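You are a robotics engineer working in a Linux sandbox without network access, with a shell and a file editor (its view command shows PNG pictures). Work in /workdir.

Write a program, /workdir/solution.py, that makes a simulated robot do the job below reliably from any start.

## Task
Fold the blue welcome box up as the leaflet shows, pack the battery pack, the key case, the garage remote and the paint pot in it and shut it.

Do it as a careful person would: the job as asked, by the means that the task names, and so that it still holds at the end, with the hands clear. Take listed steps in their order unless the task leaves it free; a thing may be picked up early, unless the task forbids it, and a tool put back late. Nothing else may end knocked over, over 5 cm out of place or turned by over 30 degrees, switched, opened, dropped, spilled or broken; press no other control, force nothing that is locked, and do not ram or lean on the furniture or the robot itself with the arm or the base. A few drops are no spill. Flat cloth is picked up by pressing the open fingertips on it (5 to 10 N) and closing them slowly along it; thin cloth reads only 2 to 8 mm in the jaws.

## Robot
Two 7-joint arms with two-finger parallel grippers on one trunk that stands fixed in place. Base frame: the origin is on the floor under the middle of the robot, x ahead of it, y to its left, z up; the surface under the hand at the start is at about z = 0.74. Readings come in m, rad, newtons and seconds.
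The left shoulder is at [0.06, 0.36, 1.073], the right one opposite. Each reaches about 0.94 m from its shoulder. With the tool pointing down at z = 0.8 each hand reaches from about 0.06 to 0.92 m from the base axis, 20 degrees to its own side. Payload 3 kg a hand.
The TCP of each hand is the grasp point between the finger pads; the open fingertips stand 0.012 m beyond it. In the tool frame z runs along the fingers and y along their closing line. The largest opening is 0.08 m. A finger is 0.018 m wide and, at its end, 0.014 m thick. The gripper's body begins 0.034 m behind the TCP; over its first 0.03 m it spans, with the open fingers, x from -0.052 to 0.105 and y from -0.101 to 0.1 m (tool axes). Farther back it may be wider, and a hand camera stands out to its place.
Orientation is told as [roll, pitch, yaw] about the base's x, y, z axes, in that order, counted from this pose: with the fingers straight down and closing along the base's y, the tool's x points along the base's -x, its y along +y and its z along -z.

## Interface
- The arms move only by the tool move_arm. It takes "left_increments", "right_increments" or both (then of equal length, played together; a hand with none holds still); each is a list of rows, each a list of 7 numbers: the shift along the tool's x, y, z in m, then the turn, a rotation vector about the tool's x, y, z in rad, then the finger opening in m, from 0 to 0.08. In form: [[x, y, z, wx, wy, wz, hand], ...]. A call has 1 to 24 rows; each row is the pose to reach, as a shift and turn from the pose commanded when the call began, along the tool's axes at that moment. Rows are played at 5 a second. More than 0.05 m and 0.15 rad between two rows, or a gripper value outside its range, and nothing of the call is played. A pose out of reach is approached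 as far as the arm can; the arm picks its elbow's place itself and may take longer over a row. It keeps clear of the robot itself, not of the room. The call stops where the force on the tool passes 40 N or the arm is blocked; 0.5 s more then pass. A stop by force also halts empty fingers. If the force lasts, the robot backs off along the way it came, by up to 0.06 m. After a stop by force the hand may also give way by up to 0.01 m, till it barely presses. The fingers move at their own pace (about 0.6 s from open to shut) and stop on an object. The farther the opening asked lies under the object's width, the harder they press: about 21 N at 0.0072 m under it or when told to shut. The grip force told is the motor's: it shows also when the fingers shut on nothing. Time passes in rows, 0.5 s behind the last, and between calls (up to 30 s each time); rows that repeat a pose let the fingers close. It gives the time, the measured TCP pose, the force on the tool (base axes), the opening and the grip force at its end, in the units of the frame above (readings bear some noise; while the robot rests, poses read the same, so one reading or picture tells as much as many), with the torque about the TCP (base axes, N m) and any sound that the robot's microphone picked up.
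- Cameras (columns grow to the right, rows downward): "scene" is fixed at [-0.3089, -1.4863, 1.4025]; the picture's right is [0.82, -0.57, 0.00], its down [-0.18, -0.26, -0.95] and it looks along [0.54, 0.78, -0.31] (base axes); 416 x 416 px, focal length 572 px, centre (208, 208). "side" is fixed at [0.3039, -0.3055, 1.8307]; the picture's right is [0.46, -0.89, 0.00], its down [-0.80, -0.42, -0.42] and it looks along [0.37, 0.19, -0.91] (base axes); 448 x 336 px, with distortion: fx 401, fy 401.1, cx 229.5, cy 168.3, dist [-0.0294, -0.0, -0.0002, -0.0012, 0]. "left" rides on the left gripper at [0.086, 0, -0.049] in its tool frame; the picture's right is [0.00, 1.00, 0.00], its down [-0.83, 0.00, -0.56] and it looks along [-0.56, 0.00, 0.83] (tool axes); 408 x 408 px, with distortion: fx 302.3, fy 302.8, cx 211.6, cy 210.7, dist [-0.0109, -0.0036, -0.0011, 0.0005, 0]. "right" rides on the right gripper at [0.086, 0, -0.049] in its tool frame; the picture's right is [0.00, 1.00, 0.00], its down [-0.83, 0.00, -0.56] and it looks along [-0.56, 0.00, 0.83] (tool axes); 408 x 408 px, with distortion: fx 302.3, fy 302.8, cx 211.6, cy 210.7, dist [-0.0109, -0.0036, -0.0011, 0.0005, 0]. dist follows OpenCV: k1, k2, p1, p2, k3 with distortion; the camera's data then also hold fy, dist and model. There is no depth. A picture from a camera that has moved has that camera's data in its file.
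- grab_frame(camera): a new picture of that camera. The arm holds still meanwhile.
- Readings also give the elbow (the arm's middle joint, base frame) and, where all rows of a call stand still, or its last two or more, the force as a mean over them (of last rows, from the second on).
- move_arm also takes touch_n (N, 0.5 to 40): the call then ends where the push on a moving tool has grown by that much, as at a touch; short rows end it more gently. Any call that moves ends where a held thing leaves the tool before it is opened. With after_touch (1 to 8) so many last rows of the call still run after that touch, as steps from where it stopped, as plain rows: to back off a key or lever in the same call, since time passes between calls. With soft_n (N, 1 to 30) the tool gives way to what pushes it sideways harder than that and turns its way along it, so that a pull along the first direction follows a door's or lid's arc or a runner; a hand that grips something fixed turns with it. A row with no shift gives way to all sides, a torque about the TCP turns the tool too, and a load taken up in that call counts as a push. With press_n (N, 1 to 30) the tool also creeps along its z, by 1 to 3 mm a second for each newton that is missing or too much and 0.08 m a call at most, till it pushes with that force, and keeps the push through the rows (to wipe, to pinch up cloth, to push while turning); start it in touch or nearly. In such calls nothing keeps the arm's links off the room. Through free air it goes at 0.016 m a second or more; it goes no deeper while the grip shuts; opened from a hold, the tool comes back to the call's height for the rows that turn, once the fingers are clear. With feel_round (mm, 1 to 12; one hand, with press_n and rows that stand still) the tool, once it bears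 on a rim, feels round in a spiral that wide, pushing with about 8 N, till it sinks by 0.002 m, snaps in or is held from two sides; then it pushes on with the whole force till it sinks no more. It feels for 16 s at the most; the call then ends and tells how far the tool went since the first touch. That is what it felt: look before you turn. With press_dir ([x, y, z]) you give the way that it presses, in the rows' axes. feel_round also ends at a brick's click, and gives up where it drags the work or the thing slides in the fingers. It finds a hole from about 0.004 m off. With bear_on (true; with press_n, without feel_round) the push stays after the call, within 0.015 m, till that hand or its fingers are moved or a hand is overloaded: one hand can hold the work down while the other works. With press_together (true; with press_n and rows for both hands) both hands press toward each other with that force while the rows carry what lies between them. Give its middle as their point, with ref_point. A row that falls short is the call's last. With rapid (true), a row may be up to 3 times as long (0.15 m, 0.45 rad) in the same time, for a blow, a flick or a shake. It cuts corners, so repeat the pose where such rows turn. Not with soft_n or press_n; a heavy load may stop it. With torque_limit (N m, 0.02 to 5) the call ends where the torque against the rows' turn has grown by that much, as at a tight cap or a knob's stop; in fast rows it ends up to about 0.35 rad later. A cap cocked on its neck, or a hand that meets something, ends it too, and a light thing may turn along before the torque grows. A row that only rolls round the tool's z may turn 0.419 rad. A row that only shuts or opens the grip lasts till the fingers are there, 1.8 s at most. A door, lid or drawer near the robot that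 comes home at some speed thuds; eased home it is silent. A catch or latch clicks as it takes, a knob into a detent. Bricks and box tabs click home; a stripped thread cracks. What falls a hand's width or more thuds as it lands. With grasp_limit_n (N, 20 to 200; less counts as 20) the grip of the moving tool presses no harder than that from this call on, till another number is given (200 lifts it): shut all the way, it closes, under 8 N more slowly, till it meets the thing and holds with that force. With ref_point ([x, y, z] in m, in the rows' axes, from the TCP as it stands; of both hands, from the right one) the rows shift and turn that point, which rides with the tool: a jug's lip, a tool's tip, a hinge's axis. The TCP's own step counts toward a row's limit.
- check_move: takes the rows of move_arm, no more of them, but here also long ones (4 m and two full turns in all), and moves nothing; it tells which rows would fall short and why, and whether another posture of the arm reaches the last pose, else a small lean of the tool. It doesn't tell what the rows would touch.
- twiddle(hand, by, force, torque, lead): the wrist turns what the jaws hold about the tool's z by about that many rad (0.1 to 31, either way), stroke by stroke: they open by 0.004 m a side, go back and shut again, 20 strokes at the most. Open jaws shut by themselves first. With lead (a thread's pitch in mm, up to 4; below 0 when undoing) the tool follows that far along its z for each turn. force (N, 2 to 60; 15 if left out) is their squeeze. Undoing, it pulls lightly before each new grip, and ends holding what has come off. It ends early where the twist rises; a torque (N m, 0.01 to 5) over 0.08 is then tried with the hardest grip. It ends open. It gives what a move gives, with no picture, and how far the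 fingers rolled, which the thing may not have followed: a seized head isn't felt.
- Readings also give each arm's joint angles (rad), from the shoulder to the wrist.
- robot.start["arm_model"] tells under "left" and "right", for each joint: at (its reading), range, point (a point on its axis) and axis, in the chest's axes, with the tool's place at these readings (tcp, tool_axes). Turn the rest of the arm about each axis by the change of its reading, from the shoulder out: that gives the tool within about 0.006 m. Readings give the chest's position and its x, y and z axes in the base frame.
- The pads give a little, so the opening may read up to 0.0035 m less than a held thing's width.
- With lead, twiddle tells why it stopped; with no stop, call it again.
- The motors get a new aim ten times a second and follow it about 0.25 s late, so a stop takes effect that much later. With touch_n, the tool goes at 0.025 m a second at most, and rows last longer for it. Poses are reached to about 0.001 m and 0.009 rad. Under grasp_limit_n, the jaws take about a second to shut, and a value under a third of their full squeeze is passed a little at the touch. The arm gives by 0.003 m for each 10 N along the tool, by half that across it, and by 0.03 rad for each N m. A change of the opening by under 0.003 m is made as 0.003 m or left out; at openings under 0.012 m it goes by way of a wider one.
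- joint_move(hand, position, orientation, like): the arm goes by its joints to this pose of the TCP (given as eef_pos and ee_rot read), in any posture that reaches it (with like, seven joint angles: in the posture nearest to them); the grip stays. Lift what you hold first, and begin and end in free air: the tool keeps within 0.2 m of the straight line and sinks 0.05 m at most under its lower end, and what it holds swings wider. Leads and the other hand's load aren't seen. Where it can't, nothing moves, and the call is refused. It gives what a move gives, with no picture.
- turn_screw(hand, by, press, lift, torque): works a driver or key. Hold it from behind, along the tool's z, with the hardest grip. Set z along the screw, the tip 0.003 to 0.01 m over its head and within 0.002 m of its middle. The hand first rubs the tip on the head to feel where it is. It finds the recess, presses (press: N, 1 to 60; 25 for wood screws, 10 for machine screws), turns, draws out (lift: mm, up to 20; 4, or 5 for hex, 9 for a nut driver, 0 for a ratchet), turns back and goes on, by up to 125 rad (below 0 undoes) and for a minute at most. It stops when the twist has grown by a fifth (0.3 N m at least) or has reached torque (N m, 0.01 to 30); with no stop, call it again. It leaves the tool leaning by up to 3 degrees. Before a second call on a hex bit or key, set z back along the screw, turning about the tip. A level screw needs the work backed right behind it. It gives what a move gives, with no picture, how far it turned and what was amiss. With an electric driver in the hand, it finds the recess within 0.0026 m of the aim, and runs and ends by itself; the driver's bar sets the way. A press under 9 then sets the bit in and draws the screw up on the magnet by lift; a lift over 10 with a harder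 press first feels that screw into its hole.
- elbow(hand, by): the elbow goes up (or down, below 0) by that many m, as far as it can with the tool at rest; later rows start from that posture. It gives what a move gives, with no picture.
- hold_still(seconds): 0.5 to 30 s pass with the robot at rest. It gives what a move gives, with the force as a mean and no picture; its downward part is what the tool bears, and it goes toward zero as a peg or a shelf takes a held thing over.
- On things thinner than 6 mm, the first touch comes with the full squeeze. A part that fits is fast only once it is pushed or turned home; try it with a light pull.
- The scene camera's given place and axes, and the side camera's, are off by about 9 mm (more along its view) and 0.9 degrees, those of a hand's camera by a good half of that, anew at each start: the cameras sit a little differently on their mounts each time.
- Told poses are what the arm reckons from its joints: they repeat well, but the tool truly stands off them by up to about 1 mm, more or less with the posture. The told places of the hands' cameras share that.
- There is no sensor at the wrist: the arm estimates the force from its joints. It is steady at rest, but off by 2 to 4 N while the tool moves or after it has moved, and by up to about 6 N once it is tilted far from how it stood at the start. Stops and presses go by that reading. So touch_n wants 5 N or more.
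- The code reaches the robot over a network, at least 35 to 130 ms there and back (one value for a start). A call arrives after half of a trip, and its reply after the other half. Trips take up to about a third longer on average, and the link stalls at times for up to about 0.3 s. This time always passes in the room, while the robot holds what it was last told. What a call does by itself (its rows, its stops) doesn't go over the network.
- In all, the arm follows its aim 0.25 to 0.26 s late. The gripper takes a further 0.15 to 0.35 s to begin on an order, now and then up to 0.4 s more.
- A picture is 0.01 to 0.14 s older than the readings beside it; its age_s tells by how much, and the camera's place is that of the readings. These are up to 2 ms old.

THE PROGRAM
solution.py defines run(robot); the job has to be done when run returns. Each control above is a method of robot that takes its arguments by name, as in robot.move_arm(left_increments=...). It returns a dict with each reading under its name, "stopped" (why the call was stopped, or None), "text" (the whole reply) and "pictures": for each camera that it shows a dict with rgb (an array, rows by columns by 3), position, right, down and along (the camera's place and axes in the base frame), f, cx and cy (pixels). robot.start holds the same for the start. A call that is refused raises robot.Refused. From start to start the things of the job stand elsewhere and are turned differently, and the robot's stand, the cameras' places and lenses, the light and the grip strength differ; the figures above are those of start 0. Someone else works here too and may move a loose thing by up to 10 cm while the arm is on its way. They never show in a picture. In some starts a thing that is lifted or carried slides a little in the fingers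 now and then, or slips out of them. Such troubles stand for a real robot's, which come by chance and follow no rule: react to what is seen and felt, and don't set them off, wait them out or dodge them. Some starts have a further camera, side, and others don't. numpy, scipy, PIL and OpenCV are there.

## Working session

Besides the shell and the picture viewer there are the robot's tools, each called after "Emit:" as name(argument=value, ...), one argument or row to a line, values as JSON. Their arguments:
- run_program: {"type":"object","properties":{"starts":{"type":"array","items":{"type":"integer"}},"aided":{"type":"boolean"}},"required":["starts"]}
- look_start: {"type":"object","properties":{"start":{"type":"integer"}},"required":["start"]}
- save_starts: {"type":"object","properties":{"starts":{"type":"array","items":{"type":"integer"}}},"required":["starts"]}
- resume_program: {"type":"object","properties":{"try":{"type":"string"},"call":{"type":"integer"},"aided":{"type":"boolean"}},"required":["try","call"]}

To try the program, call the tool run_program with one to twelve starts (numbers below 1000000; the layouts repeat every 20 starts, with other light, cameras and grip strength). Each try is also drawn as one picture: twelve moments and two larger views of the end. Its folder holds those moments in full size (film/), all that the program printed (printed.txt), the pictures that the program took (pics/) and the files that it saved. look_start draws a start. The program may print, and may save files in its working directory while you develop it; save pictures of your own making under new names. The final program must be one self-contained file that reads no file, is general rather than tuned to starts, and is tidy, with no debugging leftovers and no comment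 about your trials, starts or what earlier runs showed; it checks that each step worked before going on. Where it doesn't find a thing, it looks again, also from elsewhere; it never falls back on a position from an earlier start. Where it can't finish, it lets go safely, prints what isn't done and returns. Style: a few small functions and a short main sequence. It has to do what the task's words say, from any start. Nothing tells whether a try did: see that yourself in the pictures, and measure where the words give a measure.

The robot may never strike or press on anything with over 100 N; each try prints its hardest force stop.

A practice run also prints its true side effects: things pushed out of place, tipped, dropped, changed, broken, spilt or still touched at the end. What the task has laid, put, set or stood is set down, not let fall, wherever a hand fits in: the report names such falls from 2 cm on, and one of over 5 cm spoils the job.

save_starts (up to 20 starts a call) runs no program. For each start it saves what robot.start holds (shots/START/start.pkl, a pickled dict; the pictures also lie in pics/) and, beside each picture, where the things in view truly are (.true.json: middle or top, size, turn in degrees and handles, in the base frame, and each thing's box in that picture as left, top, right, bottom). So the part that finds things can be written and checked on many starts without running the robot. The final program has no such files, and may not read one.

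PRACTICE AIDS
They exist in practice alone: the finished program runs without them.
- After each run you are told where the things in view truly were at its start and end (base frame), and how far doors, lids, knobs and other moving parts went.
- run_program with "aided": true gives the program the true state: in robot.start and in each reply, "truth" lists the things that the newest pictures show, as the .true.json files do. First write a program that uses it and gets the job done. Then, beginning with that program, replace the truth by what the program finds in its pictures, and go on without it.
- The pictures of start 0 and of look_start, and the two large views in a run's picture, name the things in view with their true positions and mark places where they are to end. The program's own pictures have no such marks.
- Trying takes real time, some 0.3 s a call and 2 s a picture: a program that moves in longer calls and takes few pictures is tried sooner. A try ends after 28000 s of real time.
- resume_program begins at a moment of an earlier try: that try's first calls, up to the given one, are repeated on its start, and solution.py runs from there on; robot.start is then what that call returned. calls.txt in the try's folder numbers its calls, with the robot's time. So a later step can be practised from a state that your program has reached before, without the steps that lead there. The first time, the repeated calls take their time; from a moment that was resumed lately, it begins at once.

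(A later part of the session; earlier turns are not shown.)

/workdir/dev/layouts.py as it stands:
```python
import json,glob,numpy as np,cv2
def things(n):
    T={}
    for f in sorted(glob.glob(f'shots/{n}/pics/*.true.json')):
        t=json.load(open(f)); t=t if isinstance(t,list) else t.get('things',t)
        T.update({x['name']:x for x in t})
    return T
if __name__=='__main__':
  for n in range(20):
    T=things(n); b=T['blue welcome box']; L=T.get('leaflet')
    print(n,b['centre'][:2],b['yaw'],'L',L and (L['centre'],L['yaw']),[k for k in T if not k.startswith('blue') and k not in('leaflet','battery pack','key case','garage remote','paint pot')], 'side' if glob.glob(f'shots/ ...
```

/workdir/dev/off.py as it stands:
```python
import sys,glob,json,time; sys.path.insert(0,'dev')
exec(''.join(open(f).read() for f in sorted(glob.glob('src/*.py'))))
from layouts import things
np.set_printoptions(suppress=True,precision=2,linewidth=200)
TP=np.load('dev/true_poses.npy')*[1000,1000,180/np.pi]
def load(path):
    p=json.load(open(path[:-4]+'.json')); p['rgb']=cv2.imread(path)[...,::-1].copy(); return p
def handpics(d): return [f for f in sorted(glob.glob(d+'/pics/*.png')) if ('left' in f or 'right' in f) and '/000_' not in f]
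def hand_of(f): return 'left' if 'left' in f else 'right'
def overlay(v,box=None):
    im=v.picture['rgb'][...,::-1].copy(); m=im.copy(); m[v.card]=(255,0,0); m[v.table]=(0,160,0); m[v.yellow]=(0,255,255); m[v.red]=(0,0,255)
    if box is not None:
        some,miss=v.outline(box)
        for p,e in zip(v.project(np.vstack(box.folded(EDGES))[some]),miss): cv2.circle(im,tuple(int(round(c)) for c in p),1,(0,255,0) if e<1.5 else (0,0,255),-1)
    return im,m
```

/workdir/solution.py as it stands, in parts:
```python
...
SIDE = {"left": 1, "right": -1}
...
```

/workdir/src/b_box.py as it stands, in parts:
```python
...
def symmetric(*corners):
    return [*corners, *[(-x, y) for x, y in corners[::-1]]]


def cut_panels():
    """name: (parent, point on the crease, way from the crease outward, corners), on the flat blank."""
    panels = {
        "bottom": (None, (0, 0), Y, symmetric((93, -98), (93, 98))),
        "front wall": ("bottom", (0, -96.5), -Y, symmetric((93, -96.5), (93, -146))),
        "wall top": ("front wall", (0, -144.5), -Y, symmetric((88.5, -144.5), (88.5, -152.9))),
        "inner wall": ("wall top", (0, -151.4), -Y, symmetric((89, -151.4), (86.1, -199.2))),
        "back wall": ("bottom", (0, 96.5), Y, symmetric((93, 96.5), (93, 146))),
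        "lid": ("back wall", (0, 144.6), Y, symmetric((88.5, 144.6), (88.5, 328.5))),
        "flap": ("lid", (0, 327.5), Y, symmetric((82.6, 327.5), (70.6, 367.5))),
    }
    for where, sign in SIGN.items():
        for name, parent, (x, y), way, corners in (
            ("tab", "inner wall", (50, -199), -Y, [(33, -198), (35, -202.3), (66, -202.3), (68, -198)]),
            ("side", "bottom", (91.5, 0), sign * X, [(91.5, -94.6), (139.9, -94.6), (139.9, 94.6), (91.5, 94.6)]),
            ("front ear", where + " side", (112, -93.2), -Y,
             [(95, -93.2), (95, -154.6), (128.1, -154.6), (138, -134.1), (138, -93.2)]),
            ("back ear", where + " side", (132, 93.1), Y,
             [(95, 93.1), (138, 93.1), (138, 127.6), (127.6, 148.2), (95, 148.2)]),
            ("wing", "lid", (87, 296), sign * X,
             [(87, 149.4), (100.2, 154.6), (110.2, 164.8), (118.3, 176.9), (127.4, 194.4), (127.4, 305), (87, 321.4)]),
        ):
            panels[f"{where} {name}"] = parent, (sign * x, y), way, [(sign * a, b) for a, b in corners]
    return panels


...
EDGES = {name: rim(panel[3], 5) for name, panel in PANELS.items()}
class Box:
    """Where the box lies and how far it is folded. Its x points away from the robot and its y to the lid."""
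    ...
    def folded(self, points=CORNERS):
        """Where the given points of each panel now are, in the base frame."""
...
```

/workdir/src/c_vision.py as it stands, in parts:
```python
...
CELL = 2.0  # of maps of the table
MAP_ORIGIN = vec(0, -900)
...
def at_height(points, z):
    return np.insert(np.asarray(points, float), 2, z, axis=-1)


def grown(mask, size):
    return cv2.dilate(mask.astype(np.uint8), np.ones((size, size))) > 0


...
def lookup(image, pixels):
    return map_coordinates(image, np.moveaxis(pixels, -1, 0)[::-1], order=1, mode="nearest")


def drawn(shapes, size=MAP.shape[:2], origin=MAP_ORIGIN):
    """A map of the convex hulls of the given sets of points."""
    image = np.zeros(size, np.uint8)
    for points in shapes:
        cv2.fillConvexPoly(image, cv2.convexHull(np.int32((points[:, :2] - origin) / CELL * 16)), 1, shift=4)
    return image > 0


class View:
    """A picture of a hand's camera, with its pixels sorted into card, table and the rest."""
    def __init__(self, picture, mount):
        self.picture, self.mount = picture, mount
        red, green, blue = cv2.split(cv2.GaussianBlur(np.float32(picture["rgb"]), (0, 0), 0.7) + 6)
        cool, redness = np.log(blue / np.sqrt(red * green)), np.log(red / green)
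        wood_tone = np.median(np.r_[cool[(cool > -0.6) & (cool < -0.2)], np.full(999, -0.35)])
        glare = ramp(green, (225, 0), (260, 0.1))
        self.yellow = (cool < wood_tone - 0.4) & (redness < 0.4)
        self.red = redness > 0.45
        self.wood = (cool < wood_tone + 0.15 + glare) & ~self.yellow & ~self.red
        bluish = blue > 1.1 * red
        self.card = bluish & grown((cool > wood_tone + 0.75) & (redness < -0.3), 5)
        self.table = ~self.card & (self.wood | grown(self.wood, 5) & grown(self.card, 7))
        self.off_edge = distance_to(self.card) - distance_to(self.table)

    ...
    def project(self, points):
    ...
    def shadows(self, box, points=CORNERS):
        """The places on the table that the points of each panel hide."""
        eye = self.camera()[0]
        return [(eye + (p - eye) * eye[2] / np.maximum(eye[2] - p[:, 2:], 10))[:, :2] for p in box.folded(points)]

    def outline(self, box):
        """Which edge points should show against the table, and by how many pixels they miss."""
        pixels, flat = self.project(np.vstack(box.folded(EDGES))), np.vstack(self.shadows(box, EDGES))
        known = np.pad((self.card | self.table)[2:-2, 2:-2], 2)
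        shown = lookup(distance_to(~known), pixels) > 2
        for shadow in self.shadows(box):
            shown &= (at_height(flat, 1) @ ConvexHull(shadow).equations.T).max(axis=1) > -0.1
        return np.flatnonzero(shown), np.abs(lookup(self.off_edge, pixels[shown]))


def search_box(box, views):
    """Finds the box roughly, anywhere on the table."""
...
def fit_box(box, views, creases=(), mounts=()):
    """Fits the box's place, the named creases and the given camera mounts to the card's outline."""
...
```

View /workdir/tmp/s.png

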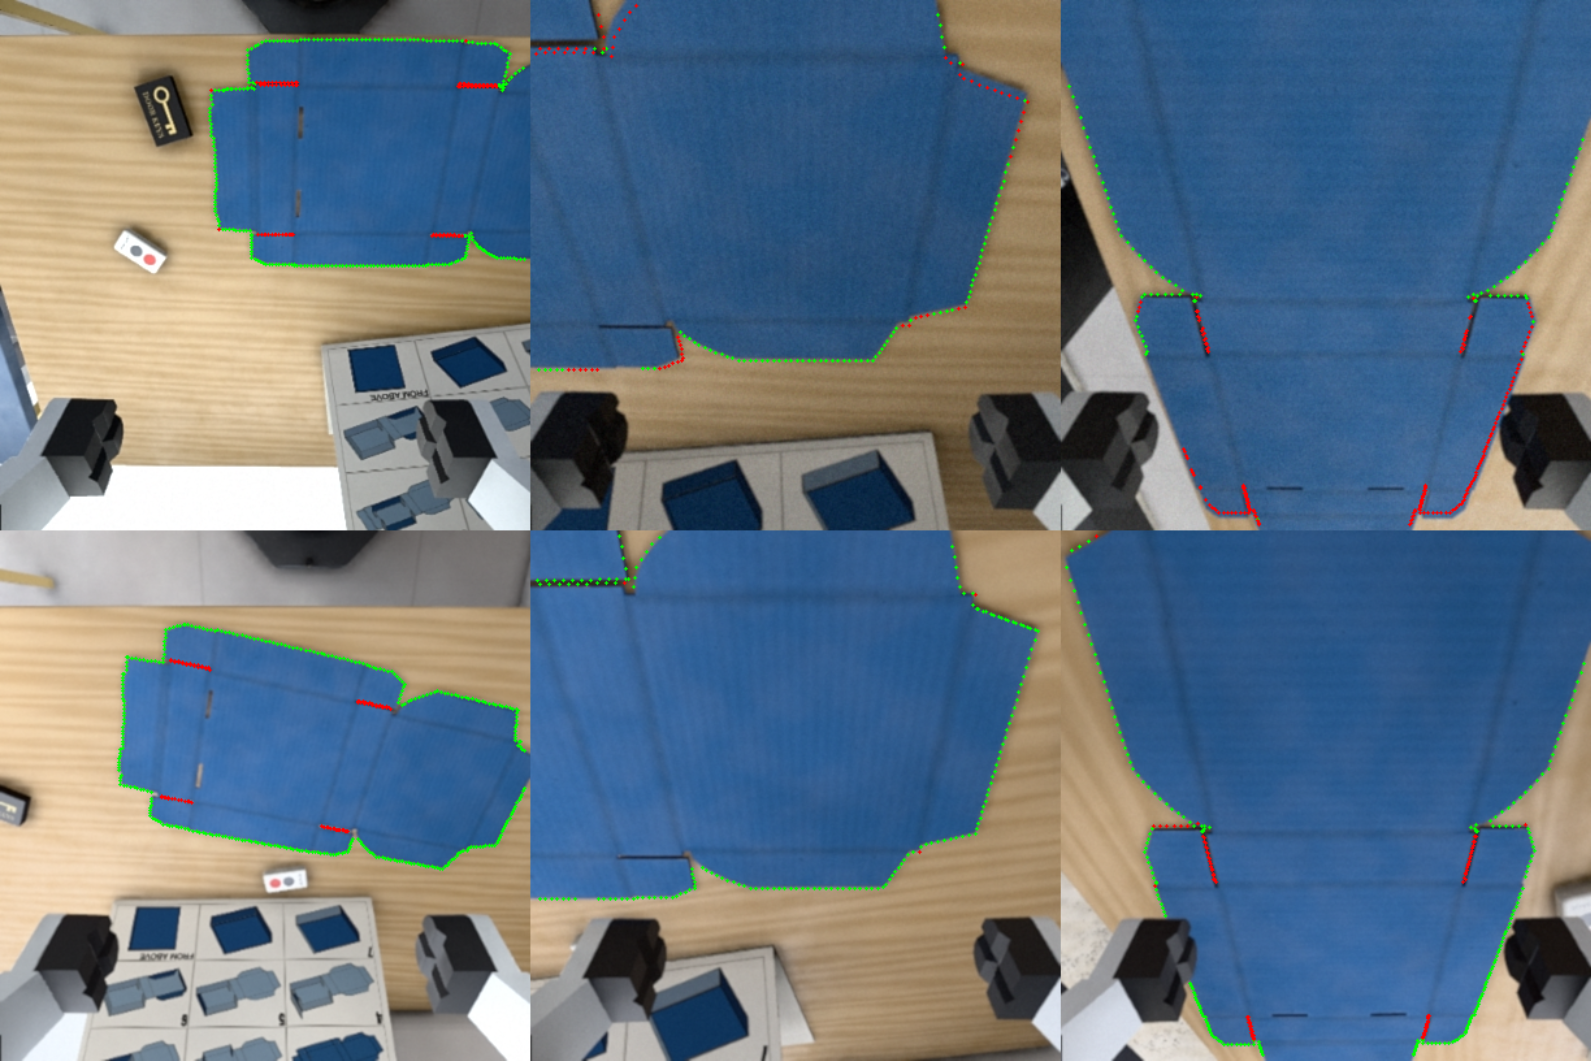

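```bash
cd /workdir && python - <<'E'
s=open('src/b_box.py').read()
s=s.replace("symmetric((93, -96.5), (93, -146))","symmetric((93, -96.5), (93, -146))")
s=s.replace("(86.1, -199.2)","(86.1, -198.3)").replace("-202.3","-201.3").replace("(95, -154.6), (128.1, -154.6), (138, -134.1)","(95, -153.6), (128, -153.6), (138, -133.7)").replace("(138, 127.6), (127.6, 148.2), (95, 148.2)","(138, 128.3), (128, 148.6), (95, 148.6)").replace("(70.6, 367.5)","(70.6, 367.8)").replace("(127.4, 305), (87, 321.4)","(127.4, 305.6), (87, 322)").replace("(100.2, 154.6), (110.2, 164.8), (118.3, 176.9), (127.4, 194.4)","(100, 154.7), (110, 165), (118, 177), (127.4, 195)")
open('src/b_box.py','w').write(s)
s=open('src/c_vision.py').read()
s=s.replace("bluish = blue > 1.1 * red","bluish = blue > 1.0 * red")
s=s.replace("""        for shadow in self.shadows(box):
            shown &= (at_height(flat, 1) @ ConvexHull(shadow).equations.T).max(axis=1) > -0.1
""","""        for shadow in self.shadows(box):
            shown &= (at_height(flat, 1) @ ConvexHull(shadow).equations.T).max(axis=1) > -0.1
        beside = grown(~grown(drawn(self.shadows(box)), 3), 7)
        shown &= lookup(1.0 * beside, (flat - MAP_ORIGIN) / CELL) > 0
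""")
open('src/c_vision.py','w').write(s)
E
cat > tmp/t3.py <<'E'
exec(open('dev/off.py').read())
for n in (20,22,23,24,26,27,29,30,32,33,35,37):
    fs=handpics(f'runs/033_start{n}'); M={h:np.zeros(6) for h in SIDE}; t=time.time()
    V=[View(load(f),M[hand_of(f)]) for f in fs]; b=Box(); search_box(b,V[:4]); tp=TP[n%20].copy(); tp[2]=(tp[2]+90)%180-90
    q=fit_box(b,V,mounts=list(M.values())); P=np.vstack(b.folded(EDGES)); r=[lookup(v.off_edge,v.project(P[s[m<4]])) for v in V for s,m in [v.outline(b)]]
    print(n,b.place-tp,np.array([x.mean() for x in q]),'bias',np.array([x.mean() for x in r]).round(1),'age',np.array([v.picture['age_s'] for v in V[4:]]),round(time.time()-t,1))
    p0=b.place.copy(); o=[]
    for v in V[4:]: b.place=p0.copy(); fit_box(b,[v]); o.append((b.place-p0).round(1))
    print('     ',*o)
E
python tmp/t3.py; cat runs/033_start23/log.txt; cat runs/033_start23/calls.txt
```

```text
20 [0.24 1.49 0.04] [1.   1.   0.99 1.   0.99 1.   0.97 0.93] bias [ 0.2 -0.   0.1  0.2 -0.  -0.   0.1 -0.1] age [0.04 0.04 0.02 0.04] 1.6
      [-0.   0.3  0. ] [-0.1 -0.1  0. ] [ 0. -0.  0.] [-0.1 -0.  -0.1]
22 [-0.51  1.    0.03] [1.   0.99 1.   1.   0.99 0.98 1.   1.  ] bias [ 0.1  0.2  0.1  0.1 -0.  -0.2  0.2  0.1] age [0.02 0.03 0.03 0.03] 1.8
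      [0.1 0.2 0. ] [ 0.4 -0.5 -0. ] [-0.1  0.3  0.1] [-0.  -0.2 -0. ]
23 [0.88 0.59 0.06] [1.   1.   0.99 1.   0.96 0.99 0.87 0.97] bias [ 0.2 -0.   0.1 -0.1  0.3  0.2 -0.3 -0. ] age [0.04 0.04 0.05 0.04] 1.8
      [-0.5 -0.7 -0. ] [-0.1  0.4 -0. ] [ 0.5 -2.7  0.1] [0.5 0.3 0. ]
24 [-0.3  -0.15  0.05] [1.   1.   1.   1.   0.99 1.   0.97 0.91] bias [ 0.1  0.1  0.1  0.2  0.   0.1  0.  -0.1] age [0.03 0.03 0.03 0.04] 1.8
      [-0.3  0.2 -0. ] [-0.3 -0.1  0. ] [ 0.  -0.2  0. ] [ 0.4 -1.  -0. ]
26 [0.89 1.06 0.11] [0.99 0.99 0.99 1.   0.99 0.96 0.97 0.82] bias [-0.1  0.1 -0.3 -0.1  0.  -0.4  0.   0.2] age [0.09 0.09 0.08 0.09] 1.7
      [0.3 0.3 0.1] [ 0.5 -1.1 -0.1] [-0.3  0.4  0. ] [-0.   0.   0.1]
27 [-0.32  0.67  0.15] [1.   1.   0.99 0.99 0.99 0.96 0.98 0.96] bias [-0.2 -0.1 -0.   0.1  0.2  0.1 -0.  -0.1] age [0.05 0.04 0.05 0.02] 1.6
      [-0.4 -0.4 -0.1] [0.4 0.5 0. ] [-0.  -0.2 -0. ] [ 0.1 -0.2 -0.1]
29 [ 0.46 -0.05  0.01] [1.   1.   0.98 0.99 0.98 1.   0.99 0.97] bias [ 0.3  0.   0.3  0.2 -0.2  0.   0.1  0.1] age [0.05 0.04 0.03 0.04] 1.6
      [ 0.4 -0.2  0.1] [-0.1 -0.1 -0. ] [0.1 0.  0. ] [ 0.1  0.2 -0. ]
30 [-0.59 -0.1   0.08] [1.   1.   0.99 1.   0.99 0.99 0.98 0.99] bias [ 0.1 -0.1 -0.  -0.   0.1  0.1  0.   0.1] age [0.03 0.02 0.02 0.03] 1.7
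      [ 0.1 -0.1 -0. ] [0. 0. 0.] [0.  0.2 0. ] [ 0.   0.  -0.1]
32 [ 0.83  0.15 -0.06] [0.99 1.   0.99 1.   0.97 0.99 1.   0.98] bias [ 0.1 -0.   0.1 -0.   0.1  0.3  0.1  0. ] age [0.13 0.12 0.13 0.12] 1.7
      [ 0.1 -0.1  0. ] [-0.8  0.1  0.1] [ 0.3 -0.5  0.1] [ 0.3  0.4 -0. ]
33 [0.14 0.2  0.1 ] [1.   0.99 0.99 1.   0.99 0.99 1.   0.99] bias [ 0.2  0.1  0.2  0.2 -0.1 -0.2  0.1  0.2] age [0.05 0.02 0.03 0.02] 1.7
      [-0.1  0.3  0. ] [ 0.2 -0.2 -0.1] [-0. -0.  0.] [ 0. -0. -0.]
35 [-1.12  0.14  0.06] [1.   1.   0.98 0.98 0.98 0.93 0.99 0.87] bias [ 0.1  0.2  0.   0.1  0.3  0.2 -0.1 -0.2] age [0.12 0.1  0.11 0.12] 1.7
      [-1.1 -0.5 -0.2] [ 0.   1.1 -0. ] [0.9 0.1 0.1] [-0.1 -0.1  0. ]
37 [ 0.34  0.25 -0.03] [1.   1.   1.   1.   0.99 0.98 1.   0.98] bias [ 0.1  0.   0.   0.1  0.1  0.3  0.1 -0.1] age [0.03 0.03 0.03 0.04] 1.7
      [-0.4 -0.1 -0. ] [-0.4  0.5 -0.1] [ 0.1 -0.6  0. ] [ 0.3  0.3 -0. ]
left [-0.2 -0.3 -0.2] [-0.06 -0.1   0.07] [-0.012, 0.3688, 1.391]
right [-0.2 -0.4  0.1] [-0.03 -0.1   0.  ] [0.0601, -0.3541, 1.4]
left [ 0.3 -0.  -0.4] [0.11 0.02 0.09] [0.0531, 0.337, 1.3991]
right [-0.3  0.4  0.2] [-0.   -0.06  0.  ] [-0.01, -0.404, 1.3889]
left [-0.3  0.4  0. ] [-0.13  0.09 -0.13] [0.0399, 0.3509, 1.399]
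right [-0.6  0.4 -0.1] [-0.09  0.13  0.  ] [0.1132, -0.313, 1.392]
left [ 0.3 -0.2  0.4] [ 0.09  0.09 -0.15] [0.0959, 0.3523, 1.3981]
right [-0.4  0.1  0. ] [-0.09  0.09  0.15] [0.152, -0.2929, 1.3791]
1 2.0 s move_arm
2 2.0 s grab_frame
3 2.0 s grab_frame
4 4.0 s move_arm
5 4.0 s grab_frame
6 4.1 s grab_frame
7 6.8 s move_arm
8 6.9 s grab_frame
9 6.9 s grab_frame
10 9.9 s move_arm
11 9.9 s grab_frame
12 10.0 s grab_frame
```

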